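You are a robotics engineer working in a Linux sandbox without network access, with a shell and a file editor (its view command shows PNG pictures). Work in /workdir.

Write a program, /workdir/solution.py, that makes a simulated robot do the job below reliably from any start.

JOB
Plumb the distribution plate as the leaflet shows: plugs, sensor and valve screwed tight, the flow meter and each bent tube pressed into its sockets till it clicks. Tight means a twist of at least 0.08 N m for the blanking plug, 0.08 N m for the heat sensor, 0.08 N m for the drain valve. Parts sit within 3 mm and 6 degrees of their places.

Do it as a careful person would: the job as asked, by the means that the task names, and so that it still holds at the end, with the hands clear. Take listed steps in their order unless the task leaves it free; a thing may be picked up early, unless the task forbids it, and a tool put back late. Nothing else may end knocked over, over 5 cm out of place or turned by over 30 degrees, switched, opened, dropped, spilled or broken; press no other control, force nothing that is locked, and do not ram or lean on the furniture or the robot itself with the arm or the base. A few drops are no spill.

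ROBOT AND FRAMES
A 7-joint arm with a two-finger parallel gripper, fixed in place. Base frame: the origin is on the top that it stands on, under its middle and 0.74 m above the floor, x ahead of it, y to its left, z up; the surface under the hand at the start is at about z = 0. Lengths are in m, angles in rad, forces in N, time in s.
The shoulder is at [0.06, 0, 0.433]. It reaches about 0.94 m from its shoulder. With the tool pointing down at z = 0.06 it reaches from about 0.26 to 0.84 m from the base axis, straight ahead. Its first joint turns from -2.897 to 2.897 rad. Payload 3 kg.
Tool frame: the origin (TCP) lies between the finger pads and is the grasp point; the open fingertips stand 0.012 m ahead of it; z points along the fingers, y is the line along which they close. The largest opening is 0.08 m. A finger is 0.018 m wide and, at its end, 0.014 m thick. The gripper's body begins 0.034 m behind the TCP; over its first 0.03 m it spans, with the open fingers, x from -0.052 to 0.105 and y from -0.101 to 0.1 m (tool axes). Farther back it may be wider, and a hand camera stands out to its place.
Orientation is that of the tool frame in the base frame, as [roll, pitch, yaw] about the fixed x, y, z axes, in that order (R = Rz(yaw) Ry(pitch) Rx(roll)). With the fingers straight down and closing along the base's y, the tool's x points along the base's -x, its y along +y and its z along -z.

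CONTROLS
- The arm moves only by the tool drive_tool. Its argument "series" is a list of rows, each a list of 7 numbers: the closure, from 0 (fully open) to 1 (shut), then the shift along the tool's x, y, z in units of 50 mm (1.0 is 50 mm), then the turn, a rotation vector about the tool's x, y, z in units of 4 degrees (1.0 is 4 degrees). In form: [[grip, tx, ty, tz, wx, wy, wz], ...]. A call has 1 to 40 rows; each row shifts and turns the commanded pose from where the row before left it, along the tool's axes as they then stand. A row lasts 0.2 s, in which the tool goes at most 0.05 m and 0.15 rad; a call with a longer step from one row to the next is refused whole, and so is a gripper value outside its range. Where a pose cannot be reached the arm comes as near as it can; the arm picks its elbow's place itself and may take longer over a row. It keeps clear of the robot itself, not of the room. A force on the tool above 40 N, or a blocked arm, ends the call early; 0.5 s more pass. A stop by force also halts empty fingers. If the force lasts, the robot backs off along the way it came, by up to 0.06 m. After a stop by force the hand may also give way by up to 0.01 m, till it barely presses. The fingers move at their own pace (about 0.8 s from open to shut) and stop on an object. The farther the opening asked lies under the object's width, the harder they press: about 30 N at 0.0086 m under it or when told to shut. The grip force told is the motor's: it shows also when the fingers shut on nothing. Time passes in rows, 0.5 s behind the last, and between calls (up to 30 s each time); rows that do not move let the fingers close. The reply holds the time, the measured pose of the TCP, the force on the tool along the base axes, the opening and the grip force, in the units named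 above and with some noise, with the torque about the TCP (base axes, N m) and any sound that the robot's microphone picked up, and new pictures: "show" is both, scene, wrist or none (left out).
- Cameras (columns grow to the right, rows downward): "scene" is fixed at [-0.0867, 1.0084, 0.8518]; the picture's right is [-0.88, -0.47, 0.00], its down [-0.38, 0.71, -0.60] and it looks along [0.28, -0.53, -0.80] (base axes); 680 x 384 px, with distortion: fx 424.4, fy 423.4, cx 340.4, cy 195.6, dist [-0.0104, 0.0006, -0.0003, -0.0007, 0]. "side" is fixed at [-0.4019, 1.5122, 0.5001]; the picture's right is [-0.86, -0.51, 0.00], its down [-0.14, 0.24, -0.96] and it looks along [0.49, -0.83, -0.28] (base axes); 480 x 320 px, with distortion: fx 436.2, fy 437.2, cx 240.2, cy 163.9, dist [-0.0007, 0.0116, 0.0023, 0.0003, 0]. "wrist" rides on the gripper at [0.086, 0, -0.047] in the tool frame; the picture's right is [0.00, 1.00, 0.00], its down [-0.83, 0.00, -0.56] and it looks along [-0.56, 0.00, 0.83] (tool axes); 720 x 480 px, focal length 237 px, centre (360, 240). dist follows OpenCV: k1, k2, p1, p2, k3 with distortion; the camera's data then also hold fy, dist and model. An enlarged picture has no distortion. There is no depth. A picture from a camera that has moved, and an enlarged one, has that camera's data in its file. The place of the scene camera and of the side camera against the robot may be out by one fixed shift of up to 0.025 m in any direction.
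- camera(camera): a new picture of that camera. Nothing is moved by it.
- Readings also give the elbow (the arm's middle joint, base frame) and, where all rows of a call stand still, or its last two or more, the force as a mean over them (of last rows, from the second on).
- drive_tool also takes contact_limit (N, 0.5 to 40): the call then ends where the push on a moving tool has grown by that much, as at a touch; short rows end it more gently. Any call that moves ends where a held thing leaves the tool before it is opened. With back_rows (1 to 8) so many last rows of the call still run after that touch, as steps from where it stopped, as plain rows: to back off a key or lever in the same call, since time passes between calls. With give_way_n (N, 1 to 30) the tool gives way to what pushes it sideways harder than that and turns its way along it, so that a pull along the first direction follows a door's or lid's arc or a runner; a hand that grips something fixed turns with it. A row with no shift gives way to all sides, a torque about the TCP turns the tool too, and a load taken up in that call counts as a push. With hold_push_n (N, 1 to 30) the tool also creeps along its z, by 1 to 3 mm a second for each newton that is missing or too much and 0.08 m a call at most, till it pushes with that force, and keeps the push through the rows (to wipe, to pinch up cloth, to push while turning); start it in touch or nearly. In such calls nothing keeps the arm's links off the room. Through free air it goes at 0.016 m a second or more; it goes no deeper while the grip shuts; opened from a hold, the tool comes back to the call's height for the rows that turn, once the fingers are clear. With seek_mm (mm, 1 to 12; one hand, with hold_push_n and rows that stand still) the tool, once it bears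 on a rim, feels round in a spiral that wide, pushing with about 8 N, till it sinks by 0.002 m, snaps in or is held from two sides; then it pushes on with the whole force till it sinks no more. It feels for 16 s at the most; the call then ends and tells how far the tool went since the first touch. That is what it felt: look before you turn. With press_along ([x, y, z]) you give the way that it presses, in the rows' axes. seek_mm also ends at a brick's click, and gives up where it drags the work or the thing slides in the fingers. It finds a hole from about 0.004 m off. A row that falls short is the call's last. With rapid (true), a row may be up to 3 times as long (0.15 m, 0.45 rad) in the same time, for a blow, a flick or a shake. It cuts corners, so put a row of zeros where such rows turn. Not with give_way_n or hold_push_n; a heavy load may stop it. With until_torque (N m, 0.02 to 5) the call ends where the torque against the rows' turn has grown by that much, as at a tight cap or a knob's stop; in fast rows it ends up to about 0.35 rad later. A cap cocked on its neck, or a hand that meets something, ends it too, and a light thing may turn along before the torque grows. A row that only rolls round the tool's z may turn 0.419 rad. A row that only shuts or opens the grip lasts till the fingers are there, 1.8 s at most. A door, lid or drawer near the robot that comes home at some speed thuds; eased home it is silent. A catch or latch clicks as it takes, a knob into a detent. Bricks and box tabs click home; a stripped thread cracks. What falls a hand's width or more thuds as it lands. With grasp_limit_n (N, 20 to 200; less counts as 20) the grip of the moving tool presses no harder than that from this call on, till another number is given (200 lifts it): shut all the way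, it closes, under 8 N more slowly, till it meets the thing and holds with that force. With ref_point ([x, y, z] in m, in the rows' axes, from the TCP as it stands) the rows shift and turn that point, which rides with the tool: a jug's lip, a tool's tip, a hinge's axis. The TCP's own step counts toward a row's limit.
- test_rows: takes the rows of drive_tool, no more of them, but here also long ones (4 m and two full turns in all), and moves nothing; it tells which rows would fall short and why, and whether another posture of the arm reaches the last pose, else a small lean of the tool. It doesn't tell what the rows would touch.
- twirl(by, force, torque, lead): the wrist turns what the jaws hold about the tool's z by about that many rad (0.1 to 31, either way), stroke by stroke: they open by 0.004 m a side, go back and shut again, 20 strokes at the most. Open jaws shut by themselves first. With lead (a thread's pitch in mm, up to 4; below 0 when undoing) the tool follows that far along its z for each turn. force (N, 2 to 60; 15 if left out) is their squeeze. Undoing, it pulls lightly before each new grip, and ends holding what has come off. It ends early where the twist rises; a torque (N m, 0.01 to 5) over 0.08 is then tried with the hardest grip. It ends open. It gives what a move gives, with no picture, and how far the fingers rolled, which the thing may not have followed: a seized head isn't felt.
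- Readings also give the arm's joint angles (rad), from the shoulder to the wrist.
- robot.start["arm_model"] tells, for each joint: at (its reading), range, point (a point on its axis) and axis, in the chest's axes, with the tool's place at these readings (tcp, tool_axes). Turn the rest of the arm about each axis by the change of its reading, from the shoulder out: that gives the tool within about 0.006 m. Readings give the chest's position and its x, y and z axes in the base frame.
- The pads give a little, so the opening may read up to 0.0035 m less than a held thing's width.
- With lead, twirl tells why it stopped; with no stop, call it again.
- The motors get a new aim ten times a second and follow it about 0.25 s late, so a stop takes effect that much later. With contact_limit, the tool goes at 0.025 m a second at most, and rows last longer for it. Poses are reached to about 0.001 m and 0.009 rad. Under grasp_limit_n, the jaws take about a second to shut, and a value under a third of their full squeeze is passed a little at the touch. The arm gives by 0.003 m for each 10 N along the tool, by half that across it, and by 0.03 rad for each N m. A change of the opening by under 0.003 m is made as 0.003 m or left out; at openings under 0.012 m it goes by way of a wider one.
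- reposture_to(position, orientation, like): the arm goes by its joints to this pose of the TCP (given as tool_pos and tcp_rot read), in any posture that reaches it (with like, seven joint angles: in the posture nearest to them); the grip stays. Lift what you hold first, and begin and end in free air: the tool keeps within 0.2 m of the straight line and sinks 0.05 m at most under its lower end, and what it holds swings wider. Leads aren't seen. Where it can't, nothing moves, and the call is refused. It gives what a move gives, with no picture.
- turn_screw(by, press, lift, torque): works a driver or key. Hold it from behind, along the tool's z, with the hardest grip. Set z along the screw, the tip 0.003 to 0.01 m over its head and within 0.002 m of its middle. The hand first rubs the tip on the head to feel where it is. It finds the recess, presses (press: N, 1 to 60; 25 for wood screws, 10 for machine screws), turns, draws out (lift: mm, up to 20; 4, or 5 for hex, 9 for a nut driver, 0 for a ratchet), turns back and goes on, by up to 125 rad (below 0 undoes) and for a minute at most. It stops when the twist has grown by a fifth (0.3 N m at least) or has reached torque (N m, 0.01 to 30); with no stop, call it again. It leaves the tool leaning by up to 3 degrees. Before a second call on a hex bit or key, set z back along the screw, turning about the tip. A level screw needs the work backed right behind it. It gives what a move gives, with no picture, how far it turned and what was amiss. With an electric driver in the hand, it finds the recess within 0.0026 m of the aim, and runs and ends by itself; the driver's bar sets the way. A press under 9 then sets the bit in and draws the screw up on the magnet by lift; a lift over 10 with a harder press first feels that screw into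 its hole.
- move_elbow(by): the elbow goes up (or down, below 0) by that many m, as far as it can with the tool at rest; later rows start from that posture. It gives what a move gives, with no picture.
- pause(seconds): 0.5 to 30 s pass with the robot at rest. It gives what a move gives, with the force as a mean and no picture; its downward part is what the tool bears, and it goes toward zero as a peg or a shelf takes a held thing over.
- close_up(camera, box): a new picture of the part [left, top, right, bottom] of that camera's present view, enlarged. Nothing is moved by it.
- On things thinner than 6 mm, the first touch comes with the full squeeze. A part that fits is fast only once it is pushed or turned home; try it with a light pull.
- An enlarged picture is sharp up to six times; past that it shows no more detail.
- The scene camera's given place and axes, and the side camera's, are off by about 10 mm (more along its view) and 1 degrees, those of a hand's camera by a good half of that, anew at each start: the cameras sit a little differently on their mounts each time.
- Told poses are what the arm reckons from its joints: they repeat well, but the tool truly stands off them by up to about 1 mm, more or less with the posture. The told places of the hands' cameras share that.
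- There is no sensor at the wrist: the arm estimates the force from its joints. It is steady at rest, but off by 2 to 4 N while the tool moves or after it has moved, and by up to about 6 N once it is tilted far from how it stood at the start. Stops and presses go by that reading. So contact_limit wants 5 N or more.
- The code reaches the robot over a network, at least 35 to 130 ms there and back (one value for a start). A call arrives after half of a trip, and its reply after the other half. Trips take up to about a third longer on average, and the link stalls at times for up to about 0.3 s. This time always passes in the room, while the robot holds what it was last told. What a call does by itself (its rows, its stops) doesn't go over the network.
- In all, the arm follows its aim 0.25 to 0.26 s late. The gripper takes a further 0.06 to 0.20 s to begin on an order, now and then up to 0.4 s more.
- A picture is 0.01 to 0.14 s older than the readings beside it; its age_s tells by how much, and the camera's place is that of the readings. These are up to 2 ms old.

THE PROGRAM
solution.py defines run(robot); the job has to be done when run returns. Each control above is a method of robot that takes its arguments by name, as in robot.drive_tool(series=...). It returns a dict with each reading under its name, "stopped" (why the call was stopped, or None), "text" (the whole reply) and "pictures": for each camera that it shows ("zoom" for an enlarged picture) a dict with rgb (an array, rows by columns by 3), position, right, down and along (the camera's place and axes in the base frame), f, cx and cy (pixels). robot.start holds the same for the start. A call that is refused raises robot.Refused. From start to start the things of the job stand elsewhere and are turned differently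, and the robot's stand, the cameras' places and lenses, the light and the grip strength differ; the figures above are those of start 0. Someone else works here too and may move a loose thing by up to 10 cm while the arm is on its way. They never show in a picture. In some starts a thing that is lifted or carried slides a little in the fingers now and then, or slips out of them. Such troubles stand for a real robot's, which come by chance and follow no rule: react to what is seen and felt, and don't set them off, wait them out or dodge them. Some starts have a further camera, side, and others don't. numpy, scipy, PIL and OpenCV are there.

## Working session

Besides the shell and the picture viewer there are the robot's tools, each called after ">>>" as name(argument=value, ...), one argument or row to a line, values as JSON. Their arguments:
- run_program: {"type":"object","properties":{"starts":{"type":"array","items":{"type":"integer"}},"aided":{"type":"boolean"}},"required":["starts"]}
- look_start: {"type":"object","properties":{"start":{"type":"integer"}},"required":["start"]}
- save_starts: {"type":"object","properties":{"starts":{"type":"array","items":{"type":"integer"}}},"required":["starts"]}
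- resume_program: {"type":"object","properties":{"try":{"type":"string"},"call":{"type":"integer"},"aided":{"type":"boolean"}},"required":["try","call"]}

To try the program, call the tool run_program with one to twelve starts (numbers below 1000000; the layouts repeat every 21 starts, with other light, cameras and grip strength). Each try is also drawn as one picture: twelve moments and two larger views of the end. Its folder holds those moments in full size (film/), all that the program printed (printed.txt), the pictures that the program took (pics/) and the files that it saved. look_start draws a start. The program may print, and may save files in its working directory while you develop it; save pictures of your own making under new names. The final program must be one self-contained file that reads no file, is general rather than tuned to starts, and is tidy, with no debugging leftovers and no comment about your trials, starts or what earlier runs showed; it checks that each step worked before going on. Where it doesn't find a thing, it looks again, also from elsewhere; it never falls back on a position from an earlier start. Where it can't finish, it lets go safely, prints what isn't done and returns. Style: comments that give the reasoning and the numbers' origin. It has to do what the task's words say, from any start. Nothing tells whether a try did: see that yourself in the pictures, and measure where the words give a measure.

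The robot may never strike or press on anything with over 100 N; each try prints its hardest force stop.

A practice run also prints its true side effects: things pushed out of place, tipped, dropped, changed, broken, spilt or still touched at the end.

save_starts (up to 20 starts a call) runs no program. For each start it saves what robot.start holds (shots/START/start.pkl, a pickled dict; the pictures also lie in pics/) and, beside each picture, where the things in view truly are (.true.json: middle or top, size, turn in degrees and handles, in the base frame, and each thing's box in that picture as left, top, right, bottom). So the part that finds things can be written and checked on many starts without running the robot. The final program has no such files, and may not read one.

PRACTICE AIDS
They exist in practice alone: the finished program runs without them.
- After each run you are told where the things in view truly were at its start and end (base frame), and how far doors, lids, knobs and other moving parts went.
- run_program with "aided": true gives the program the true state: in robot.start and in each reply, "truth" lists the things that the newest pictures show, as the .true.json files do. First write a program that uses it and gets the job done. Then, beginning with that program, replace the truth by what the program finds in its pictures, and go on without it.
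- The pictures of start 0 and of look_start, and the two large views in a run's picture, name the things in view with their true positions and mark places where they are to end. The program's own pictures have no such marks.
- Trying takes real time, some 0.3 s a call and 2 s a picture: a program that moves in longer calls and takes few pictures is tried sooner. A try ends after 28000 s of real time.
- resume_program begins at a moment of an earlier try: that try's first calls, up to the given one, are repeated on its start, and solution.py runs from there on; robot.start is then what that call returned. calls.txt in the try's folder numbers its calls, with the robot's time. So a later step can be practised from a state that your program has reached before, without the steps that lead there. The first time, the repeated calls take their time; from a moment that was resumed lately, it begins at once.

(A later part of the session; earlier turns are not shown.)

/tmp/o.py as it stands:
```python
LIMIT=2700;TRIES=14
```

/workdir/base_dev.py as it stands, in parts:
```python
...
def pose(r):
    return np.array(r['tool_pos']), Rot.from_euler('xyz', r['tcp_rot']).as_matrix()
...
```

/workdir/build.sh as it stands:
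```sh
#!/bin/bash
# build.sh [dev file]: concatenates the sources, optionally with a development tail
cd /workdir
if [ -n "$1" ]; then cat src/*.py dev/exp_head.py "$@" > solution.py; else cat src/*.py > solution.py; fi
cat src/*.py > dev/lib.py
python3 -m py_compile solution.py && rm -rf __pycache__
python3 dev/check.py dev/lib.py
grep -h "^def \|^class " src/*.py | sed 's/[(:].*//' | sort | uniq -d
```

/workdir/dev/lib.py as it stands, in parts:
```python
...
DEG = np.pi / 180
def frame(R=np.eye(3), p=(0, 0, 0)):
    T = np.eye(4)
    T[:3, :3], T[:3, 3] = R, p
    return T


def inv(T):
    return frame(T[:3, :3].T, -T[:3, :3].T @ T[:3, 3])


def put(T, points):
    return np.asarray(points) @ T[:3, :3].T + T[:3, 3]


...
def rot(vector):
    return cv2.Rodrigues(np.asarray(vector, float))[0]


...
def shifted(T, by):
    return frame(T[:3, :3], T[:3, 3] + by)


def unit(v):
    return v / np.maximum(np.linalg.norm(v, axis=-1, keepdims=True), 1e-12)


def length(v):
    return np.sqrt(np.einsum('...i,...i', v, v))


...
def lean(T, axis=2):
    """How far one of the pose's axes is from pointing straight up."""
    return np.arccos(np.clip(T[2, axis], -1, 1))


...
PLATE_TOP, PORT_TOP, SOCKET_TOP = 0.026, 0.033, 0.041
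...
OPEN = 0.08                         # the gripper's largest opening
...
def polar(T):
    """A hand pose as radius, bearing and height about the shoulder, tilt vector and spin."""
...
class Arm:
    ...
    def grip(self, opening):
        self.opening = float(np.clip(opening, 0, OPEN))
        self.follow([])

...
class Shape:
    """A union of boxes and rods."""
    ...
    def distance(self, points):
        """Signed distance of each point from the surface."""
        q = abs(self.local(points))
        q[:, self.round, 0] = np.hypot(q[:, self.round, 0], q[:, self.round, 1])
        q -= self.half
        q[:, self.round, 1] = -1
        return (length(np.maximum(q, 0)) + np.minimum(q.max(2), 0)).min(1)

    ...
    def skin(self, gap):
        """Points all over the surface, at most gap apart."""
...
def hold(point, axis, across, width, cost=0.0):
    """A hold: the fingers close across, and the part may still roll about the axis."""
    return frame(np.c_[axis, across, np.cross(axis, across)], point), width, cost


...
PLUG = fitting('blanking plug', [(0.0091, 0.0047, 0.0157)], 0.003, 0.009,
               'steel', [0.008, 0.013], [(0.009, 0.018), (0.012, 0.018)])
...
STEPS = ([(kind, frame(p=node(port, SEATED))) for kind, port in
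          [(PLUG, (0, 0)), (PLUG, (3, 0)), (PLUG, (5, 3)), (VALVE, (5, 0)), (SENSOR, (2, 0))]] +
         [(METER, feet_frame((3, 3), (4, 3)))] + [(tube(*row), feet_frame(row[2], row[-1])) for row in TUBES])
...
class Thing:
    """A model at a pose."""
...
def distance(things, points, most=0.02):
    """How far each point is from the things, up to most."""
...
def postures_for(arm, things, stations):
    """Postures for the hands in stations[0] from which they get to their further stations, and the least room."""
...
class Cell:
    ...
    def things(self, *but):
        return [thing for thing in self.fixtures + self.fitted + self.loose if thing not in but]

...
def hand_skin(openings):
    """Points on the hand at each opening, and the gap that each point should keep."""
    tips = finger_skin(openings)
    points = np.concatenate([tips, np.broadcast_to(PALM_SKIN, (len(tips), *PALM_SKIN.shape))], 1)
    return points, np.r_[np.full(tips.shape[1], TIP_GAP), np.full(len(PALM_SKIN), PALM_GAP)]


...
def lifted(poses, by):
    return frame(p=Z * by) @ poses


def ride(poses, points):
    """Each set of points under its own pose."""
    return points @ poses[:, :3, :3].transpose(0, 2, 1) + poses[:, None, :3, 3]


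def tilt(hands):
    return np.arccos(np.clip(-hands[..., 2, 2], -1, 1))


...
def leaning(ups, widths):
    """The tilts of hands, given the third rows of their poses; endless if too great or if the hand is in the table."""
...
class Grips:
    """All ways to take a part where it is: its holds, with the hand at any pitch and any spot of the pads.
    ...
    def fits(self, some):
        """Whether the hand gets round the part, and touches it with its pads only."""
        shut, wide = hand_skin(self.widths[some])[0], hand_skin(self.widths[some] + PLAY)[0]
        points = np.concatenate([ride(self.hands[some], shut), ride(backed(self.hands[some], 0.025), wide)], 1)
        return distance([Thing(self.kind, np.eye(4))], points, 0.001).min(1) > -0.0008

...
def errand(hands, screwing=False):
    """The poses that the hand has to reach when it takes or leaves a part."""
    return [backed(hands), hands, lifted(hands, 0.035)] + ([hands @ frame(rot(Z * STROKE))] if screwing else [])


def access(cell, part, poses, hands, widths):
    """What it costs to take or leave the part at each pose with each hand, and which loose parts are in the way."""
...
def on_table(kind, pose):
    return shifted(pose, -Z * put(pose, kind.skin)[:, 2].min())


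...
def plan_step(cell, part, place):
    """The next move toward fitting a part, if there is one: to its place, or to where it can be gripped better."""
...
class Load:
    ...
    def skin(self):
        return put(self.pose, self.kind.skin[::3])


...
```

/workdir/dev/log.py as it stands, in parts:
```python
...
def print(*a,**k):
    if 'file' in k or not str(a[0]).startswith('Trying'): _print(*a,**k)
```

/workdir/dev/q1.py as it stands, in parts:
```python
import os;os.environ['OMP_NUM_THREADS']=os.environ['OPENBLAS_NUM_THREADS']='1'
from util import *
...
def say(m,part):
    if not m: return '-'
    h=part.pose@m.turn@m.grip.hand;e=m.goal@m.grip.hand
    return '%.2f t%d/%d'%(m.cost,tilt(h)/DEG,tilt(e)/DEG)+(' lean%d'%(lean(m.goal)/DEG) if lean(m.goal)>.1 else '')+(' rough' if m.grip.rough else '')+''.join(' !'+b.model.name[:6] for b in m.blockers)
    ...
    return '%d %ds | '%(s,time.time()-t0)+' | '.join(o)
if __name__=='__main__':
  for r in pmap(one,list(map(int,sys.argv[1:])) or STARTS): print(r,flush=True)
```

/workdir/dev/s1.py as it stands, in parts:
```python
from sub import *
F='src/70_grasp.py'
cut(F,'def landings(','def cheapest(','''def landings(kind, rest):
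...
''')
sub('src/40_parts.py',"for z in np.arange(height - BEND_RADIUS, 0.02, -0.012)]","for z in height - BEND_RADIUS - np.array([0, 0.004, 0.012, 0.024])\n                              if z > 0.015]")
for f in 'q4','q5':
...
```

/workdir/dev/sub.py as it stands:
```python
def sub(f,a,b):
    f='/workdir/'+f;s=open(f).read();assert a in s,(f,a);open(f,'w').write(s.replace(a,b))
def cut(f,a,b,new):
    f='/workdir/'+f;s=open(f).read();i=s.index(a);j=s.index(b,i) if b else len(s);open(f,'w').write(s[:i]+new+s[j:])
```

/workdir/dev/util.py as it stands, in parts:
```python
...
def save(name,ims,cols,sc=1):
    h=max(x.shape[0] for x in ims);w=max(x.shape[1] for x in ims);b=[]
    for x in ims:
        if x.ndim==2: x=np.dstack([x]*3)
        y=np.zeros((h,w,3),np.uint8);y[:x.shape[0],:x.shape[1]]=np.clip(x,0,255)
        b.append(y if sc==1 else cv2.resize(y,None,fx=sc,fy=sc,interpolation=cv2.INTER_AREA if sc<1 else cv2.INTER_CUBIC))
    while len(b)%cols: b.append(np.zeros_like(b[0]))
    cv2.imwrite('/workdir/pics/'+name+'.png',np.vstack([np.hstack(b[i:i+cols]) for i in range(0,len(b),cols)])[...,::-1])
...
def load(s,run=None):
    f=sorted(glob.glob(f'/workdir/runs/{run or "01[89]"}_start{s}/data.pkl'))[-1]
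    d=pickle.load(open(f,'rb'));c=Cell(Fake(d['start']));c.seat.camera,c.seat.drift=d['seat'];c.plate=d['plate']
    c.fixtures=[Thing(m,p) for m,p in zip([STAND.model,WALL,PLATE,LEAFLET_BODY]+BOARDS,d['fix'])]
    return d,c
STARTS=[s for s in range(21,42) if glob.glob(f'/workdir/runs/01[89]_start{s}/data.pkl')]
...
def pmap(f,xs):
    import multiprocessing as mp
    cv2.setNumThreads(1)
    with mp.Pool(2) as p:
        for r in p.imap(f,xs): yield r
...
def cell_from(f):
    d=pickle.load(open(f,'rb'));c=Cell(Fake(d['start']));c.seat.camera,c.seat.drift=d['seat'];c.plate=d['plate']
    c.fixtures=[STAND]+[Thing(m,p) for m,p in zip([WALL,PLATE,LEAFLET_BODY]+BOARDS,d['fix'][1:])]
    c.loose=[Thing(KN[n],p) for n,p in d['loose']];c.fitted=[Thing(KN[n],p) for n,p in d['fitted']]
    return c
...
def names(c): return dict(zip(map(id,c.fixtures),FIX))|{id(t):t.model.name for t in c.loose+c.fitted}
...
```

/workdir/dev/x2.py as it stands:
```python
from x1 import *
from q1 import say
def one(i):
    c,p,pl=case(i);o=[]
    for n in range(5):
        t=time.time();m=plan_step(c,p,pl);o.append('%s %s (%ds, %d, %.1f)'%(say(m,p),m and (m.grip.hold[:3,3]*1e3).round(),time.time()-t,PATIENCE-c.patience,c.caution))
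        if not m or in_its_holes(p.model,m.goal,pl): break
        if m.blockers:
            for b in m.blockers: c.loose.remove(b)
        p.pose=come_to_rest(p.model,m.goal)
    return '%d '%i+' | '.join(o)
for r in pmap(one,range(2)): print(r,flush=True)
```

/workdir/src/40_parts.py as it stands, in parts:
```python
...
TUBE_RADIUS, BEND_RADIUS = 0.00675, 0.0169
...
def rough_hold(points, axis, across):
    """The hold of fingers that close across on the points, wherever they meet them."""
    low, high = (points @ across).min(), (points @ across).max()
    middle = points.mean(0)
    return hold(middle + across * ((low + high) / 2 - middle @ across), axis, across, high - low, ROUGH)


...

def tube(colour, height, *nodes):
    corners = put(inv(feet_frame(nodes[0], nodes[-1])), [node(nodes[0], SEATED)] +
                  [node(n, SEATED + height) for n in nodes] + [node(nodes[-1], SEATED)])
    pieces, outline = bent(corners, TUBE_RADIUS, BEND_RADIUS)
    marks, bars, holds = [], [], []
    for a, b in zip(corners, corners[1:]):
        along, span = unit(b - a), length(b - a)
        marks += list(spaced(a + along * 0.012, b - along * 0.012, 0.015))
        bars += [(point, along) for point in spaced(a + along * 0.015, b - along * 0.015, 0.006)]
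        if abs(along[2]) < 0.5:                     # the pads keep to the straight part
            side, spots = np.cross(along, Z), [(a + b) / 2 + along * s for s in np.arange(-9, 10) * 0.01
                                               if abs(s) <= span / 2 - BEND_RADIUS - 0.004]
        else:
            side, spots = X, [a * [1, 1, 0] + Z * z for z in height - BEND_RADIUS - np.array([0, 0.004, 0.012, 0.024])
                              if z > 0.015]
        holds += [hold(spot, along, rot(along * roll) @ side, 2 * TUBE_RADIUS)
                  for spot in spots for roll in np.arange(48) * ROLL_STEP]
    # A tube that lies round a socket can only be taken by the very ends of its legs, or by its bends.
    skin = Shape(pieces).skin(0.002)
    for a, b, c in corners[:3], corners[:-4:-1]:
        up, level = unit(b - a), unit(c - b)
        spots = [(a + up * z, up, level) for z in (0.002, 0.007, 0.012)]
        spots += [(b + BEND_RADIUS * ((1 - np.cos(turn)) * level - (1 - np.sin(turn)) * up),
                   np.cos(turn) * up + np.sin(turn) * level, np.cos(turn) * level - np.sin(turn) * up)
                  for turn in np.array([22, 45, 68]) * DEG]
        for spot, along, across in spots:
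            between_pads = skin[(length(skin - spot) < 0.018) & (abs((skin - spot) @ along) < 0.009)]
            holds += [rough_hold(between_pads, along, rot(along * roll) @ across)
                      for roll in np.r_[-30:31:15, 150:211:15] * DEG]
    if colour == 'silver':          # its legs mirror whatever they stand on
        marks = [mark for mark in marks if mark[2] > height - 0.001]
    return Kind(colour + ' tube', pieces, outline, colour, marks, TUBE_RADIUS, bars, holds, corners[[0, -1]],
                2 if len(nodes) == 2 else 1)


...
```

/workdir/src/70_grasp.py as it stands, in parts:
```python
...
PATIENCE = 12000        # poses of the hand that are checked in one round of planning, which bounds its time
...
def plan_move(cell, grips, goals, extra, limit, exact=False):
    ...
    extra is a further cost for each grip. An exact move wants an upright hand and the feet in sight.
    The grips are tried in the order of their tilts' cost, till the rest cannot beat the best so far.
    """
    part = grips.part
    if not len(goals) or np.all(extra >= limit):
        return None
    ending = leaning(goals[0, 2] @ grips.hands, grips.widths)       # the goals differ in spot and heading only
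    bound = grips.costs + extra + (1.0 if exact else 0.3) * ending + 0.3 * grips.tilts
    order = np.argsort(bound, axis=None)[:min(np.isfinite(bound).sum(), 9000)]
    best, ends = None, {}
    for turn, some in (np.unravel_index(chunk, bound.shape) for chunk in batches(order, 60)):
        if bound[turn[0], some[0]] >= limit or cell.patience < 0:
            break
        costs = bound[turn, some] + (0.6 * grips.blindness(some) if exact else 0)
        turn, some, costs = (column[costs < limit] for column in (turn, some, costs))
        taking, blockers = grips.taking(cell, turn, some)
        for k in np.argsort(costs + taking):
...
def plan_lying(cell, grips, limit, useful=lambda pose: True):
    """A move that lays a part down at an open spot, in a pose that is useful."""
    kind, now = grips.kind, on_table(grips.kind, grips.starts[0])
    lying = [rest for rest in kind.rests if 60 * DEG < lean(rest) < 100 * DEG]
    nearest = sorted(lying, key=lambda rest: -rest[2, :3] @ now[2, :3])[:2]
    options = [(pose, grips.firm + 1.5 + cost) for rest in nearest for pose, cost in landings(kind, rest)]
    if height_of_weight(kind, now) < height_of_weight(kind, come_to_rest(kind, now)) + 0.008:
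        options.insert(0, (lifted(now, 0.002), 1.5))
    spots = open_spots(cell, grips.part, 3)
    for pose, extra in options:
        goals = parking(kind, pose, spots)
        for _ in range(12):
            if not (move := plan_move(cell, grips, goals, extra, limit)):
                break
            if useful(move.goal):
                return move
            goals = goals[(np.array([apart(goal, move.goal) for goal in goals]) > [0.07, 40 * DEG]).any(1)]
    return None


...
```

View /workdir/pics/m.png

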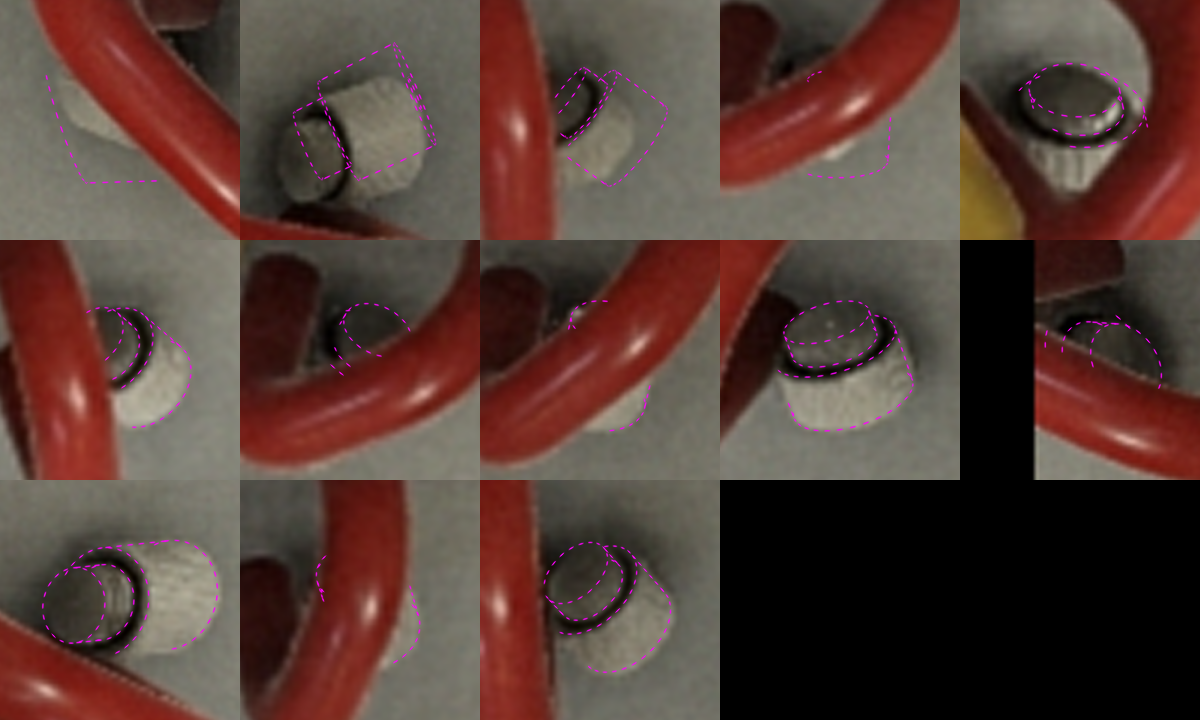

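```bash
cd /workdir; sed -n 100,107p runs/041_start48/calls.txt | cut -c1-260; sed -n 121,127p runs/041_start48/calls.txt | cut -c1-260; cd dev; cat > x5.py <<'E'
from util import *
fs=sorted(glob.glob('/workdir/runs/041_start48/k*_cell.pkl'));print([f[-14:] for f in fs[:6]])
c=cell_from([f for f in fs if int(f.split('/')[-1][1:5])<=124][-1]);N=names(c)
p=min([p for p in c.loose if p.model is PLUG],key=lambda p:length(p.pose[:2,3]-[.345,.279]))
P=inv(c.plate)@p.pose
print(put(P,PLUG.middle)*1e3,P[:3,2],{N[id(t)]:round(d*1e3,1) for t in c.things(p) if (d:=distance([t],put(p.pose,p.model.skin),.06).min())<.06})
ims=[cv2.imread(f)[...,::-1] for f in sorted(glob.glob('/workdir/runs/041_start48/o*.jpg')) if 75<int(f.split('/')[-1][1:5])<125]
ims=[cv2.resize(i,(400,400*i.shape[0]//i.shape[1])) for i in ims]
save('m',ims,4)
E
python3 x5.py; sed -n 75,148p ../src/20_arm.py
```

```text
100 139.5 s drive_tool
101 142.4 s drive_tool
102 143.6 s drive_tool
103 144.5 s drive_tool
104 145.4 s drive_tool
105 148.6 s drive_tool
106 149.5 s drive_tool
107 150.0 s test_rows
121 166.7 s drive_tool
122 169.7 s drive_tool
123 170.8 s drive_tool
124 171.6 s drive_tool
125 174.4 s drive_tool
126 174.6 s test_rows
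127 175.8 s drive_tool
['k0000_cell.pkl', 'k0039_cell.pkl', 'k0085_cell.pkl', 'k0106_cell.pkl', 'k0165_cell.pkl', 'k0196_cell.pkl']
[176.3   75.33   8.24] [ 1.   -0.04 -0.05] {'plate': np.float64(2.1), 'b1': np.float64(0.5), 'flow meter': np.float64(32.3)}
            turn = Rotation.from_matrix(poses[busy, :3, :3] @ T[:, :3, :3].transpose(0, 2, 1)).as_rotvec()
            error = np.c_[poses[busy, :3, 3] - T[:, :3, 3], turn][..., None]
            # The arm's spare freedom takes the joints away from their stops.
            wish = (k < 24) * ((np.clip(now, self.low + AT_EASE, self.high - AT_EASE) - now) * ease)[..., None]
            WJt = (J * ease).transpose(0, 2, 1)
            step = (wish + WJt @ np.linalg.solve(J @ WJt + 1e-4 * np.eye(6), error - J @ wish))[..., 0]
            most = abs(step).max(1, keepdims=True)
            q[busy] = np.clip(now + step * 0.4 / np.maximum(most, 0.4), self.low, self.high)
            left[busy] = length(error[..., 0])
            busy = busy[most[:, 0] > 0.0005]
            if not len(busy):
                break
        room = np.minimum(q - self.low, self.high - q)
        # With joint 5 below 0 the forearm's strut meets the upper arm up to 0.2 rad before the elbow's stop.
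        room[:, 3] += 0.2 * np.minimum(np.sin(q[:, 4]), 0)
        return q, np.where(left < 0.002, room.min(1), -1)


class Arm:
    """Turns poses into the robot's rows. Each move starts from the measured pose, so errors do not add up."""

    def __init__(self, robot):
        self.robot = robot
        self.joints = Kinematics(robot.start)
        self.opening, self.sounds = OPEN, []
        self.note(robot.start)

    def note(self, reply):
        self.reply = reply
        self.pose = frame(Rotation.from_euler('xyz', reply['tcp_rot']).as_matrix(), reply['tool_pos'])
        self.force, self.width = np.array(reply['ft_force']), reply['grip_width']
        self.posture = np.array(reply['joint angles'])
        self.sounds += [line for line in reply['text'].splitlines() if line.startswith('heard')]
        return reply

    def rows(self, poses, step=0.045, turn=0.14):
        rows, A = [], self.pose
        for B in poses:
            shift, spin = B[:3, 3] - A[:3, 3], rotvec(A[:3, :3].T @ B[:3, :3])
            n = int(np.ceil(max(length(shift) / step, length(spin) / turn)))
            for k in range(n):
                R = A[:3, :3] @ rot(spin * k / n)
                rows.append([1 - self.opening / OPEN, *(R.T @ shift / n / 0.05), *(spin / n / (4 * DEG))])
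            A = B
        return np.array(rows).tolist()

    def follow(self, poses, step=0.045, rest=1, **options):
        """Goes straight from pose to pose. Tells whether the whole way was gone."""
        rows = self.rows(poses, step) + [[1 - self.opening / OPEN] + [0.0] * 6] * rest
        replies = (self.note(self.robot.drive_tool(series=some, **options)) for some in batches(rows, 40))
        return not any(reply['stopped'] for reply in replies)

    def reaches(self, poses):
        try:
            rows = self.rows(poses, 0.12, 0.5)
            return not rows or 'fall short' not in self.robot.test_rows(series=rows)['text']
        except self.robot.Refused:
            return False

    def reposture(self, T, posture):
        """Goes to T by the joints. Tells whether the robot found a way."""
        angles = Rotation.from_matrix(T[:3, :3]).as_euler('xyz')
        try:
            self.note(self.robot.reposture_to(position=T[:3, 3].tolist(), orientation=angles.tolist(),
                                              like=posture.tolist()))
        except self.robot.Refused:
            return False
        if self.reply['stopped']:
            raise Trouble(f"the arm was stopped: {self.reply['stopped']}")
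        return True

    def grip(self, opening):
        self.opening = float(np.clip(opening, 0, OPEN))
        self.follow([])
```

View /workdir/pics/m.png

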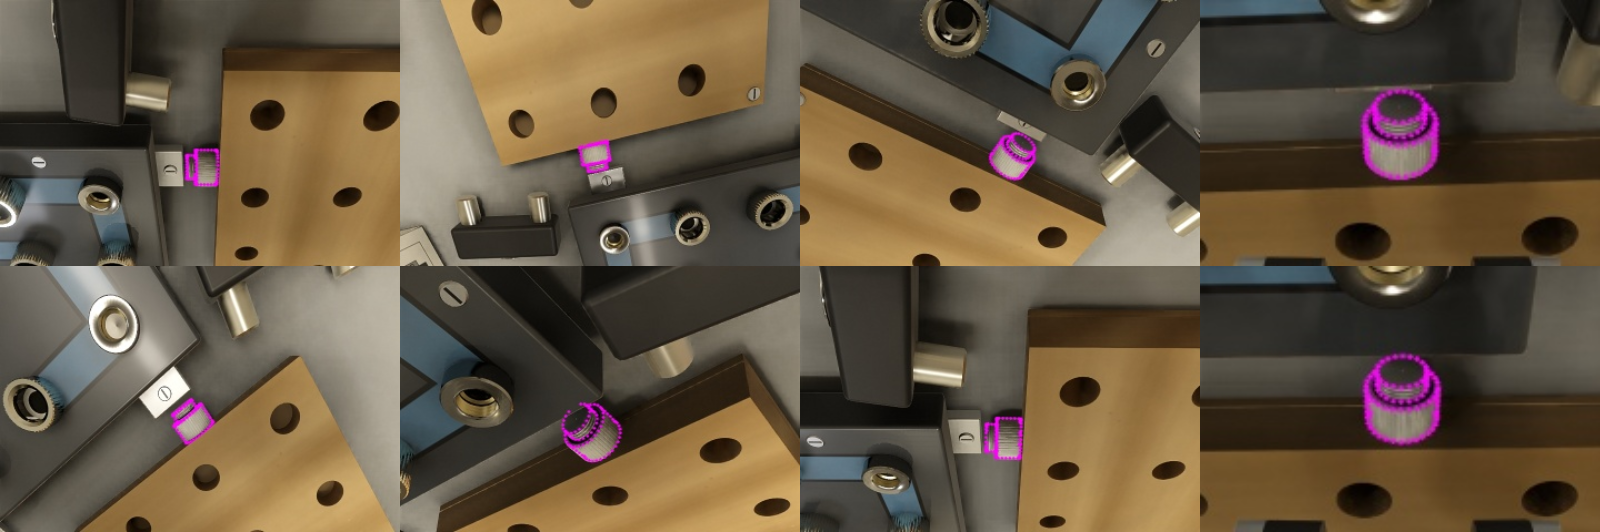

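```bash
cd /workdir/dev; cat > x6.py <<'E'
import os;os.environ['OMP_NUM_THREADS']=os.environ['OPENBLAS_NUM_THREADS']='1'
from util import *
from q1 import say
def case(i):
    rng=np.random.default_rng(i);d,c=load(int(rng.choice(STARTS)))
    s=[6,7,8,7,8,6,4,3,2][i%9];k=STEPS[s][0]
    c.fitted=[Thing(kk,c.plate@T) for kk,T in STEPS[:s]]
    rests=[r for r in k.rests if 60*DEG<lean(r)<120*DEG]
    for _ in range(3000):
        r=rests[rng.integers(len(rests))] if k.screwed else on_table(k,frame(rot(X*np.pi/2*rng.choice([-1,1]))))
        T=c.plate@frame(rot(Z*rng.uniform(0,7)),[rng.uniform(-.14,.14),rng.uniform(-.09,.09),PLATE_TOP+.0003])@shifted(r,-put(r,k.middle)*[1,1,0])
        if distance(c.things(),put(T,k.skin)).min()>0: break
    p=Thing(k,T);c.loose=[p];return c,p,c.plate@STEPS[s][1]
def one(i):
    c,p,pl=case(i);t=time.time();m=plan_step(c,p,pl)
    return '%d %s %s %s (%ds %.1f)'%(i,p.model.name,say(m,p),m and (m.grip.hold[:3,3]*1e3).round(),time.time()-t,c.caution)
if __name__=='__main__':
  for r in pmap(one,list(map(int,sys.argv[1:])) or range(72)): print(r,flush=True)
E
timeout 560 python3 x6.py
```

```text
0 blue tube 1.88 t0/0 lean89 [-0.  0. 40.] (1s 1.0)
1 white tube 3.92 t36/32 lean84 [-35.   0.  23.] (38s 0.2)
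2 red tube - None (84s 0.2)
3 white tube 2.40 t44/55 [35.  0. 23.] (0s 1.0)
4 red tube - None (79s 0.2)
5 blue tube 1.85 t37/52 [-10.   0.  40.] (0s 1.0)
6 heat sensor 1.62 t0/0 lean89 [0. 0. 9.] (1s 1.0)
7 drain valve 2.44 t27/53 lean6 [ 0.  0. 18.] (1s 1.0)
8 blanking plug 2.87 t0/0 lean90 rough [-1. -0.  9.] (1s 1.0)
9 blue tube 2.93 t33/54 lean6 [50.  0. 23.] (0s 1.0)
10 white tube - None (140s 0.2)
11 red tube - None (80s 0.2)
12 white tube 1.91 t0/0 lean90 [10.  0. 40.] (1s 1.0)
13 red tube - None (75s 0.2)
14 blue tube 1.90 t0/0 lean90 [-10.   0.  40.] (1s 1.0)
15 heat sensor 3.08 t15/62 lean12 [ 0.  0. 22.] (0s 1.0)
16 drain valve 2.14 t27/59 [ 0.  0. 28.] (0s 1.0)
17 blanking plug 3.59 t15/56 lean18 [ 0.  0. 12.] (0s 1.0)
18 blue tube 2.05 t0/0 lean90 [50.  0. 23.] (1s 1.0)
19 white tube 2.01 t0/0 lean89 [35.  0. 19.] (1s 1.0)
20 red tube - None (81s 0.2)
21 white tube 1.92 t0/0 lean89 [-10.   0.  40.] (1s 1.0)
22 red tube 3.19 t0/0 lean89 rough [25.  0.  4.] (2s 1.0)
23 blue tube 1.99 t0/0 lean89 [-10.   0.  40.] (2s 1.0)
24 heat sensor 2.62 t0/0 lean89 rough [-0.  0. 14.] (2s 1.0)
25 drain valve 2.63 t2/2 lean87 rough [-1.  0. 18.] (2s 1.0)
26 blanking plug 2.70 t0/0 lean89 rough [ 1. -0.  9.] (1s 1.0)
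27 blue tube 2.05 t0/0 lean89 [-50.   0.  19.] (2s 1.0)
28 white tube 2.95 t0/0 lean89 rough [29.  0. 34.] (1s 1.0)
29 red tube 2.59 t30/30 lean89 [ 0.  0. 40.] (21s 0.2)
30 white tube 3.58 t25/58 lean6 [-35.   0.  23.] (0s 1.0)
31 red tube - None (83s 0.2)
32 blue tube 1.90 t0/0 lean90 [10.  0. 40.] (2s 1.0)
33 heat sensor 2.62 t0/0 lean90 rough [ 1.  0. 14.] (1s 1.0)
34 drain valve 1.79 t27/59 [ 0.  0. 28.] (0s 1.0)
35 blanking plug 3.21 t33/47 lean12 [ 0.  0. 12.] (0s 1.0)
36 blue tube 2.22 t0/0 lean89 [-20.   0.  40.] (1s 1.0)
37 white tube 2.53 t7/7 lean89 [-35.   0.  19.] (5s 1.0)
38 red tube - None (86s 0.2)
39 white tube 3.29 t5/5 lean89 rough [35.  0.  4.] (35s 0.2)
40 red tube 3.27 t0/0 lean89 rough [25.  0.  4.] (2s 1.0)
41 blue tube 2.05 t0/0 lean90 [50.  0. 23.] (1s 1.0)
42 heat sensor 2.44 t0/0 lean89 [0. 0. 6.] (1s 1.0)
43 drain valve 2.36 t22/61 [ 0.  0. 28.] (2s 1.0)
44 blanking plug 2.15 t0/0 lean89 [0. 0. 9.] (1s 1.0)
45 blue tube 1.90 t0/0 lean89 [-10.   0.  40.] (1s 1.0)
46 white tube 1.90 t0/0 lean89 [-10.   0.  40.] (1s 1.0)
47 red tube - None (74s 0.2)
48 white tube 2.51 t30/54 lean5 [35.  0. 23.] (2s 1.0)
49 red tube - None (83s 0.2)
50 blue tube 2.40 t29/53 lean6 [-50.   0.  23.] (1s 1.0)
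51 heat sensor 2.62 t0/0 lean90 rough [-1.  0. 14.] (1s 1.0)
52 drain valve 2.56 t12/12 lean87 [0. 0. 6.] (2s 1.0)
53 blanking plug 3.41 t29/47 lean12 [0. 0. 9.] (0s 1.0)
54 blue tube 1.93 t0/0 lean90 [-10.   0.  40.] (1s 1.0)
55 white tube 2.37 t40/50 [-35.   0.  19.] (1s 1.0)
```

```bash
cd /workdir/dev; cat > /tmp/ed.py <<'E'
from sub import *
cut('src/40_parts.py','''    # A tube that lies round a socket can''','''    if colour == 'silver':''','''    holds += outer_holds(corners, Shape(pieces).skin(0.002))
''')
sub('src/40_parts.py','''def tube(colour''','''def outer_holds(corners, skin):
    """Rough holds for a tube that lies round a socket, where no finger gets in beside its straight parts.

    The fingers close on the very end of a leg, on a bend, from a foot to its bend, or across both legs.
    """
    holds = []
    for a, b, c in corners[:3], corners[:-4:-1]:
        up, level = unit(b - a), unit(c - b)
        spots = [(a + up * z, up, level, 0.018) for z in (0.002, 0.007, 0.012)]
        spots += [(b + BEND_RADIUS * ((1 - np.cos(turn)) * level - (1 - np.sin(turn)) * up),
                   np.cos(turn) * up + np.sin(turn) * level, np.cos(turn) * level - np.sin(turn) * up, 0.018)
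                  for turn in np.array([22, 45, 68]) * DEG]
        spots += [(a + level * x, level, up, 1) for x in (0.002, 0.006, 0.01)]
        spots += [(a + up * z, up, level, 1) for z in ((0.002, 0.012, 0.022) if level[0] > 0.99 else ())]
        for spot, along, across, span in spots:
            between_pads = skin[(length(skin - spot) < span) & (abs((skin - spot) @ along) < 0.009)]
            rolls = np.array([-30, -15, 0, 15, 30] if span < 1 else [0]) * DEG
            holds += [rough_hold(between_pads, along, rot(along * roll) @ across) for roll in np.r_[rolls, rolls + np.pi]]
    return [row for row in holds if row[1] < 0.072]


def tube(colour''')
E
PYTHONPATH=. python3 /tmp/ed.py; cd ..; ./build.sh; cd dev; sed -n '/^def outer_holds/,/^def flow_meter/p' ../src/40_parts.py | tail -25;  cat > x7.py <<'E'
from x6 import *
ims=[]
for i in 2,4,10,11,13,20,31,38,47,49:
    c,p,pl=case(i);P=inv(c.plate)@p.pose
    m=put(P,p.model.middle);g=np.stack(np.meshgrid(np.linspace(-.08,.08,160)+m[0],np.linspace(.08,-.08,160)+m[1]),-1);im=np.zeros((160,160,3))
    for z in np.arange(.003,.08,.003):
        pts=put(c.plate,np.dstack([g,np.full((160,160),z)]))
        im[distance(c.things(p),pts,.003)<.0002]=z*3000;im[distance([p],pts,.003)<.0002]=(255,z*2000,0)
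    cv2.putText(im,str(i),(2,14),0,.5,(255,255,0),1);ims.append(im)
save('m',ims,5,1.6)
E
python3 x7.py; timeout 400 python3 x6.py 2 4 10 11 13 20 31 38 47 49
```

```text
1 lines over 120 
def tube(colour, height, *nodes):
    corners = put(inv(feet_frame(nodes[0], nodes[-1])), [node(nodes[0], SEATED)] +
                  [node(n, SEATED + height) for n in nodes] + [node(nodes[-1], SEATED)])
    pieces, outline = bent(corners, TUBE_RADIUS, BEND_RADIUS)
    marks, bars, holds = [], [], []
    for a, b in zip(corners, corners[1:]):
        along, span = unit(b - a), length(b - a)
        marks += list(spaced(a + along * 0.012, b - along * 0.012, 0.015))
        bars += [(point, along) for point in spaced(a + along * 0.015, b - along * 0.015, 0.006)]
        if abs(along[2]) < 0.5:                     # the pads keep to the straight part
            side, spots = np.cross(along, Z), [(a + b) / 2 + along * s for s in np.arange(-9, 10) * 0.01
                                               if abs(s) <= span / 2 - BEND_RADIUS - 0.004]
        else:
            side, spots = X, [a * [1, 1, 0] + Z * z for z in height - BEND_RADIUS - np.array([0, 0.004, 0.012, 0.024])
                              if z > 0.015]
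        holds += [hold(spot, along, rot(along * roll) @ side, 2 * TUBE_RADIUS)
                  for spot in spots for roll in np.arange(48) * ROLL_STEP]
    holds += outer_holds(corners, Shape(pieces).skin(0.002))
    if colour == 'silver':          # its legs mirror whatever they stand on
        marks = [mark for mark in marks if mark[2] > height - 0.001]
    return Kind(colour + ' tube', pieces, outline, colour, marks, TUBE_RADIUS, bars, holds, corners[[0, -1]],
                2 if len(nodes) == 2 else 1)


def flow_meter():
2 red tube 3.19 t4/4 lean89 rough [23.  0. 23.] (3s 1.0)
4 red tube - None (87s 0.2)
10 white tube 3.01 t0/0 lean90 rough [-33.   0.  23.] (2s 1.0)
11 red tube 2.91 t0/0 lean90 rough [-16.  -0.  23.] (2s 1.0)
13 red tube 2.93 t0/0 lean89 rough [-16.  -0.  23.] (2s 1.0)
20 red tube 3.15 t4/4 lean89 rough [0. 0. 4.] (25s 0.2)
31 red tube 3.44 t20/20 lean90 rough [ 0.  0. 24.] (3s 1.0)
38 red tube - None (98s 0.2)
47 red tube 2.95 t0/0 lean89 rough [-16.  -0.  23.] (2s 1.0)
49 red tube 2.97 t0/0 lean89 rough [23. -0. 23.] (2s 1.0)
```

View /workdir/pics/m.png

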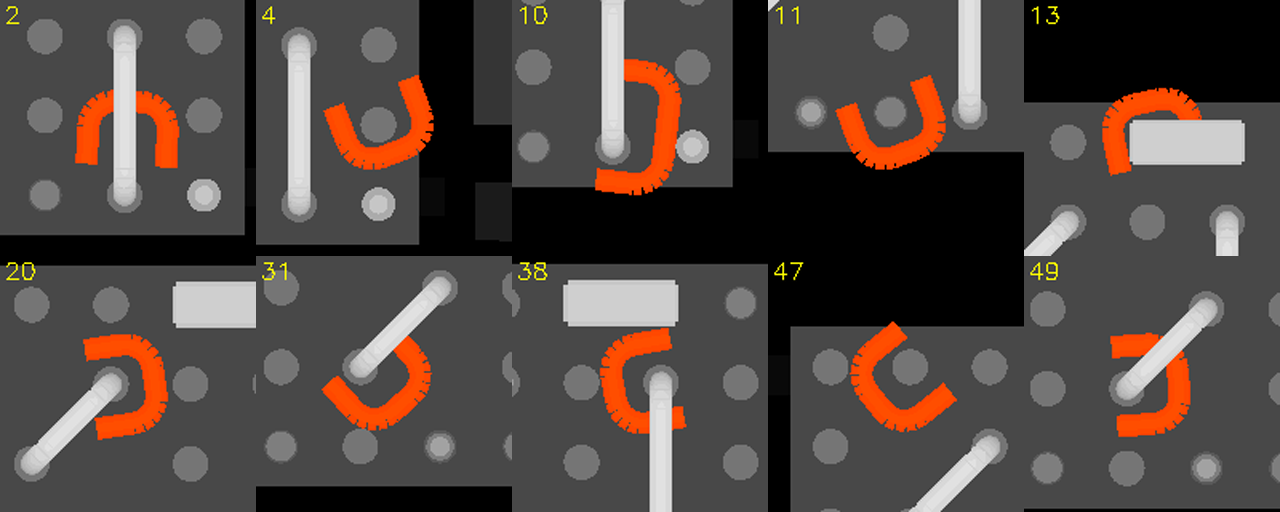

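```bash
cd /workdir/dev; cat > x8.py <<'E'
from x6 import *
c,p,pl=case(4);N=names(c);print(polar(p.pose),put(inv(c.plate),p.pose[:3,3]),{N[id(t)]:round(d*1e3,1) for t in c.things(p) if (d:=distance([t],put(p.pose,p.model.skin),.1).min())<.1})
g=Grips(p);some=np.flatnonzero(g.rough&(g.tilts[0]<50*DEG));some=some[g.fits(some)];print(len(some))
hands=p.pose@g.hands[some];skin,m=hand_skin(np.minimum(g.widths[some]+2*.0024,OPEN));pts=ride(hands,skin)
D={N[id(t)]:(distance([t],pts,.01)-m*.2).min(1) for t in c.things(p)};tot=np.min(list(D.values()),0)
room=postures_for(c.arm,c.fixtures,errand(hands))[1]
for i in np.argsort(-tot)[:14]: print((g.holds[some[i]][:3,3]*1e3).round(),round(tilt(hands[i])/DEG),round(tot[i]*1e3,1),min(D,key=lambda k:D[k][i]),round(room[i],2))
E
python3 x8.py | sed 's/np.float64//g'
```

```text
[ 0.38 -0.77  0.03  0.67  1.42 -2.01] [ 0.12 -0.    0.03] {'plate': (0.3), 'b1': (27.8), 'b2': (44.5), 'blanking plug': (64.1), 'drain valve': (12.4), 'flow meter': (76.2), 'blue tube': (28.8)}
6156
[-25.   0.   4.] 29 2.2 plate 0.07
[-25.   0.   4.] 29 2.2 plate 0.07
[-25.   0.   4.] 33 2.1 plate -1.0
[-25.   0.   4.] 33 2.1 plate -1.0
[-25.   0.   4.] 25 2.0 plate 0.1
[-25.   0.   4.] 25 2.0 plate 0.1
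[-25.   0.   4.] 38 2.0 plate -1.0
[-25.   0.   4.] 38 2.0 plate -1.0
[-25.   0.   4.] 21 1.9 plate 0.1
[-25.   0.   4.] 21 1.9 plate 0.1
[-25.   0.   4.] 42 1.8 plate -1.0
[-25.   0.   4.] 18 1.8 plate 0.1
[-25.   0.   4.] 18 1.8 plate 0.1
[-25.   0.   4.] 47 1.4 plate -1.0
```

```bash
cd /workdir/dev; cat >> x8.py <<'E'
print(len(g.hands),g.rough.sum(),np.isfinite(g.tilts).sum())
c.caution,c.play=.2,.0024
k=np.flatnonzero(tot>0);cost,_=access(c,p,np.repeat(p.pose[None],len(k),0),hands[k],g.widths[some[k]]);print(len(k),np.isfinite(cost).sum())
for i in k[np.isfinite(cost)][:10]: print((g.holds[some[i]][:3,3]*1e3).round(),round(tilt(hands[i])/DEG),round(tot[i]*1e3,1),round(room[i],2),(g.costs+.6*g.tilts[0]<g.costs[some[i]]+.6*g.tilts[0,some[i]]).sum())
E
python3 x8.py | sed 's/np.float64//g' | tail -12
```

```text
16339 9764 16339
36 24
[-25.   0.   4.] 15 0.7 0.27 10841
[-25.   0.   4.] 29 2.2 0.07 13160
[-25.   0.   4.] 25 2.0 0.1 12558
[-25.   0.   4.] 21 1.9 0.1 12002
[-25.   0.   4.] 18 1.8 0.1 11437
[-25.   0.   4.] 16 1.3 0.15 11013
[-25.   0.   4.] 15 0.7 0.15 10853
[-25.   0.   4.] 16 1.3 0.15 11025
[-25.   0.   4.] 18 1.8 0.1 11449
[-25.   0.   4.] 21 1.9 0.1 12014
```

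```bash
cd /workdir/dev; cat > /tmp/ed.py <<'E'
from sub import *
sub('src/70_grasp.py','min(np.isfinite(bound).sum(), 9000)','min(np.isfinite(bound).sum(), 2 * PATIENCE)')
cut('src/40_parts.py','''            rolls = np.array([-30, -15''','''    return [row for row''','''            holds += [rough_hold(between_pads, along, rot(along * roll * DEG) @ across * side)
                      for roll in ((-30, -15, 0, 15, 30) if span < 1 else (0,)) for side in (1, -1)]
''')
E
PYTHONPATH=. python3 /tmp/ed.py; cd ..; ./build.sh; sed -n '/^def outer_holds/,/^def tube/p' src/40_parts.py; cd dev; timeout 500 python3 x6.py 4 38 1 39 20 29; python3 x2.py
```

```text
def outer_holds(corners, skin):
    """Rough holds for a tube that lies round a socket, where no finger gets in beside its straight parts.

    The fingers close on the very end of a leg, on a bend, from a foot to its bend, or across both legs.
    """
    holds = []
    for a, b, c in corners[:3], corners[:-4:-1]:
        up, level = unit(b - a), unit(c - b)
        spots = [(a + up * z, up, level, 0.018) for z in (0.002, 0.007, 0.012)]
        spots += [(b + BEND_RADIUS * ((1 - np.cos(turn)) * level - (1 - np.sin(turn)) * up),
                   np.cos(turn) * up + np.sin(turn) * level, np.cos(turn) * level - np.sin(turn) * up, 0.018)
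                  for turn in np.array([22, 45, 68]) * DEG]
        spots += [(a + level * x, level, up, 1) for x in (0.002, 0.006, 0.01)]
        spots += [(a + up * z, up, level, 1) for z in ((0.002, 0.012, 0.022) if level[0] > 0.99 else ())]
        for spot, along, across, span in spots:
            between_pads = skin[(length(skin - spot) < span) & (abs((skin - spot) @ along) < 0.009)]
            holds += [rough_hold(between_pads, along, rot(along * roll * DEG) @ across * side)
                      for roll in ((-30, -15, 0, 15, 30) if span < 1 else (0,)) for side in (1, -1)]
    return [row for row in holds if row[1] < 0.072]


def tube(colour, height, *nodes):
4 red tube - None (103s 0.2)
38 red tube - None (111s 0.2)
1 white tube 3.92 t36/32 lean84 [-35.   0.  23.] (51s 0.2)
39 white tube 3.29 t5/5 lean89 rough [35.  0.  4.] (44s 0.2)
20 red tube 3.15 t4/4 lean89 rough [0. 0. 4.] (29s 0.2)
29 red tube 2.59 t30/30 lean89 [ 0.  0. 40.] (26s 0.2)
0 2.79 t0/0 lean89 rough [ 0. -0. 12.] (2s, 486, 1.0) | 3.23 t49/34 lean5 [-25.   0.  19.] (0s, 48, 1.0) | 0.09 t0/0 [ 0.  0. 40.] (0s, 24, 1.0)
1 3.17 t11/11 lean88 rough [-24.   0.  37.] (46s, 1478, 0.2) | 3.20 t49/34 lean5 [-35.   0.  19.] (0s, 62, 1.0) | 0.09 t0/0 [-0.  0. 40.] (0s, 58, 1.0)
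```

```bash
cd /workdir/dev; cat >> x8.py <<'E'
now=on_table(p.model,p.pose)
for up in .002,.005,.008:
    print(up,leaning(lifted(now,up)[2]@g.hands[some[k[np.isfinite(cost)]]],g.widths[some[k[np.isfinite(cost)]]]))
E
python3 x8.py | sed 's/np.float64//g' | tail -3
```

```text
0.002 [inf inf inf inf inf inf inf inf inf inf inf inf inf inf inf inf inf inf inf inf inf inf inf inf]
0.005 [0.26  inf  inf  inf 0.31 0.28 0.26 0.28 0.31  inf  inf  inf 0.26  inf  inf  inf 0.31 0.28 0.26 0.28 0.31  inf  inf  inf]
0.008 [0.26 0.5  0.43 0.37 0.31 0.28 0.26 0.28 0.31 0.37 0.43 0.5  0.26 0.5  0.43 0.37 0.31 0.28 0.26 0.28 0.31 0.37 0.43 0.5 ]
```

```bash
cd /workdir/dev; cat > /tmp/ed.py <<'E'
from sub import *
sub('src/70_grasp.py','''        options.insert(0, (lifted(now, 0.002), 1.5))
''','''        options = [(lifted(now, 0.002), 1.5), *options, (lifted(now, 0.006), 2)]
''')
E
PYTHONPATH=. python3 /tmp/ed.py; cd ..; ./build.sh; cd dev; timeout 500 python3 x6.py 4 39; time timeout 450 python3 k4.py 2>&1 | cut -c1-330
```

```text
4 red tube 4.25 t15/15 lean90 rough [-25.   0.   4.] (12s 1.0)
39 white tube 3.29 t5/5 lean89 rough [35.  0.  4.] (46s 0.2)
21 40s n17 tr0.3s top 0.15/0.29 | plug gold:1.00 t0/0 > 0.31 t0/0 | valve 1.74 t22/22 > 0.19 t0/0 | meter red:1.26 t14/14 > 1.90 t4/4 lean90 > 1.70 t49/40 | orange 0.43 t0/0[sw take]
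22 26s n14 tr0.3s top 0.15/0.25 | plug gold:1.00 t0/0 > 0.26 t0/0 | orange 0.43 t0/0[sw take]
23 43s n17 tr0.3s top 0.15/0.25 | plug gold:1.00 t0/0 > 0.51 t0/0[ROW[ 0.25  0.42  0.02  0.    0.   -1.66][ 0.05  0.85  0.41  2.85  0.56 -0.58  1.08]-1.00] | plug 1.44 t0/0 > 0.26 t0/0 | valve 1.41 t14/15[sw take] > 0.29 t0/0 | sensor 0.51 t0/0[sw take] | meter 1.79 t1/1 lean88 > 1.86 t50/39 | orange 0.45 t0/0[sw take]
24 25s n14 tr0.3s top 0.16/0.23 | plug 1.97 t22/22 > 0.26 t0/0 | orange 0.43 t0/0[sw take]
25 50s n15 tr0.3s top 0.15/0.22 | valve orange:2.08 t59/4 lean64 > 1.76 t14/15[ROW[ 0.13 -0.08  0.04 -0.02  0.26  3.22][-0.64  0.96  0.61  2.95  1.02 -0.58  2.08]-1.00] > 0.67 t0/0[sw put] 28s | red 0.35 t0/0[sw take] | orange 1.15 t21/45
26 30s n14 tr0.4s top 0.16/0.21 | plug 0.52 t0/0[sw take] | plug 0.51 t0/0[sw take] | plug orange:1.66 t8/2 lean64 > 0.51 t0/0[sw take] | sensor 0.18 t0/0[sw look] | orange 1.09 t27/38
27 28s n16 tr0.3s top 0.13/0.25 | plug 1.56 t0/0[sw take] > 0.26 t0/0 | plug 2.23 t0/0 lean89 > 0.26 t0/0 | sensor 0.11 t0/0[sw look] | meter 1.83 t2/2 lean92 > 1.60 t50/40 | orange 0.43 t0/0[sw take]
28 46s n14 tr0.4s top 0.17/0.28 | valve 1.88 t7/7[sw take] > 0.41 t0/0[ROW[ 0.24  0.1   0.11 -0.   -0.    3.04][-0.71  0.68  0.97  2.92  1.25 -0.58  2.08]-1.00, ROW[ 0.24  0.1   0.09 -0.   -0.    3.04][-0.7   0.79  0.9   2.9   1.13 -0.58  2.08]-1.00, ROW[ 0.24  0.1   0.06 -0.   -0.    3.04][-0.68  0.92  0.82  2.87  1.01 -0.58  2
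29 27s n15 tr0.3s top 0.13/0.25 | plug white:1.00 t0/0 > 3.07 t13/52 lean12 > 0.26 t0/0 | valve 0.55 t0/0[sw take] | orange 0.45 t0/0[sw take]
30 51s n16 tr0.7s top 0.17/0.26 | plug gold:1.01 t2/0 > 0.26 t0/0[sw look] | plug red:1.16 t14/14 > 0.27 t0/0 | plug 0.51 t0/0[sw take] | meter 2.43 t25/64[mid take] > 0.09 t0/0 | red 0.09 t0/0[mid put] | orange 0.43 t0/0[sw take]
31 26s n14 tr0.4s top 0.15/0.23 | plug 0.51 t0/0[sw take] | valve 0.55 t0/0[sw take] | sensor 0.53 t0/0[sw take] | meter 3.63 t20/64 lean5 > 0.09 t0/0 | orange 1.20 t56/21
32 33s n14 tr0.4s top 0.13/0.22 | plug 1.56 t0/0[sw take] > 0.26 t0/0 | plug 0.69 t0/0[sw take] | valve 0.61 t17/0[sw take, sw put] | sensor 0.37 t0/0[sw take] | meter 0.09 t0/0[sw look] | red 0.35 t0/0[sw take] | orange 1.37 t35/30[sw take]
33 40s n14 tr0.3s top 0.14/0.26 | valve 1.26 t7/7 > 0.41 t0/0[sw put] | blue 1.09 t18/18[sw look] | orange 0.43 t0/0[sw take]
35 25s n14 tr0.4s top 0.16/0.26 | plug 0.51 t0/0[ROW[ 0.24 -0.59  0.02  0.    0.    3.75][-0.97  0.86  0.41  2.86  0.55 -0.58  1.96]-1.00] | sensor 0.53 t0/0[sw take] | meter 2.21 t26/64 > 0.09 t0/0
36 70s n15 tr0.3s top 0.15/0.27 | plug 0.51 t0/0[sw take] | plug BOLD 1.89 t8/24 > 0.26 t0/0 41s | valve BOLD 3.07 t14/62 lean12[sw take] > 0.26 t0/0 | sensor 0.53 t0/0[sw take] | red 0.35 t0/0[sw take]
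37 41s n14 tr0.7s top 0.16/0.27 | plug 0.51 t0/0[sw take] | plug 1.47 t14/15 > 0.26 t0/0[mid look, mid take] | valve 0.80 t0/0[sw take]
38 23s n14 tr0.3s top 0.15/0.25 | plug 0.51 t0/0[sw take] | plug 0.51 t0/0[sw take] | meter 1.88 t6/6 lean93 > 1.76 t49/39
39 25s n14 tr0.3s top 0.14/0.25 | plug 0.51 t0/0[sw take] | plug 1.67 t30/29 > 0.26 t0/0 | valve 0.44 t0/0[sw take] | orange 0.43 t0/0[sw take]
40 32s n15 tr0.4s top 0.17/0.33 | plug gold:1.00 t0/0 > 0.27 t0/0 | plug 1.85 t22/22 > 0.26 t0/0 | orange 0.43 t0/0[sw take]
41 26s n13 tr0.4s top 0.17/0.25 | plug 0.51 t0/0[sw take] | orange 0.45 t0/0[sw take]
real	6m6.655s
user	11m7.274s
sys	0m8.984s
```

```bash
cd /workdir; cat res.sh; echo "RESUME='/workdir/runs/041_start44/k1162_cell.pkl';ONLY={8};LIMIT=900" > /tmp/o.py; ./build.sh dev/log.py /tmp/o.py
```

```text
#!/bin/bash
# res.sh TRY CALL [LAST]: builds a logging program that resumes from the checkpoint of that call
cd /workdir
f=$(ls /workdir/runs/$1/k$(printf %04d $2)_cell.pkl) || exit
cp $f /tmp/$(basename $f)
echo "RESUME='/tmp/$(basename $f)';LAST=${3:-13}" > /tmp/resume_tail.py
./build.sh dev/log.py $4 /tmp/resume_tail.py
```

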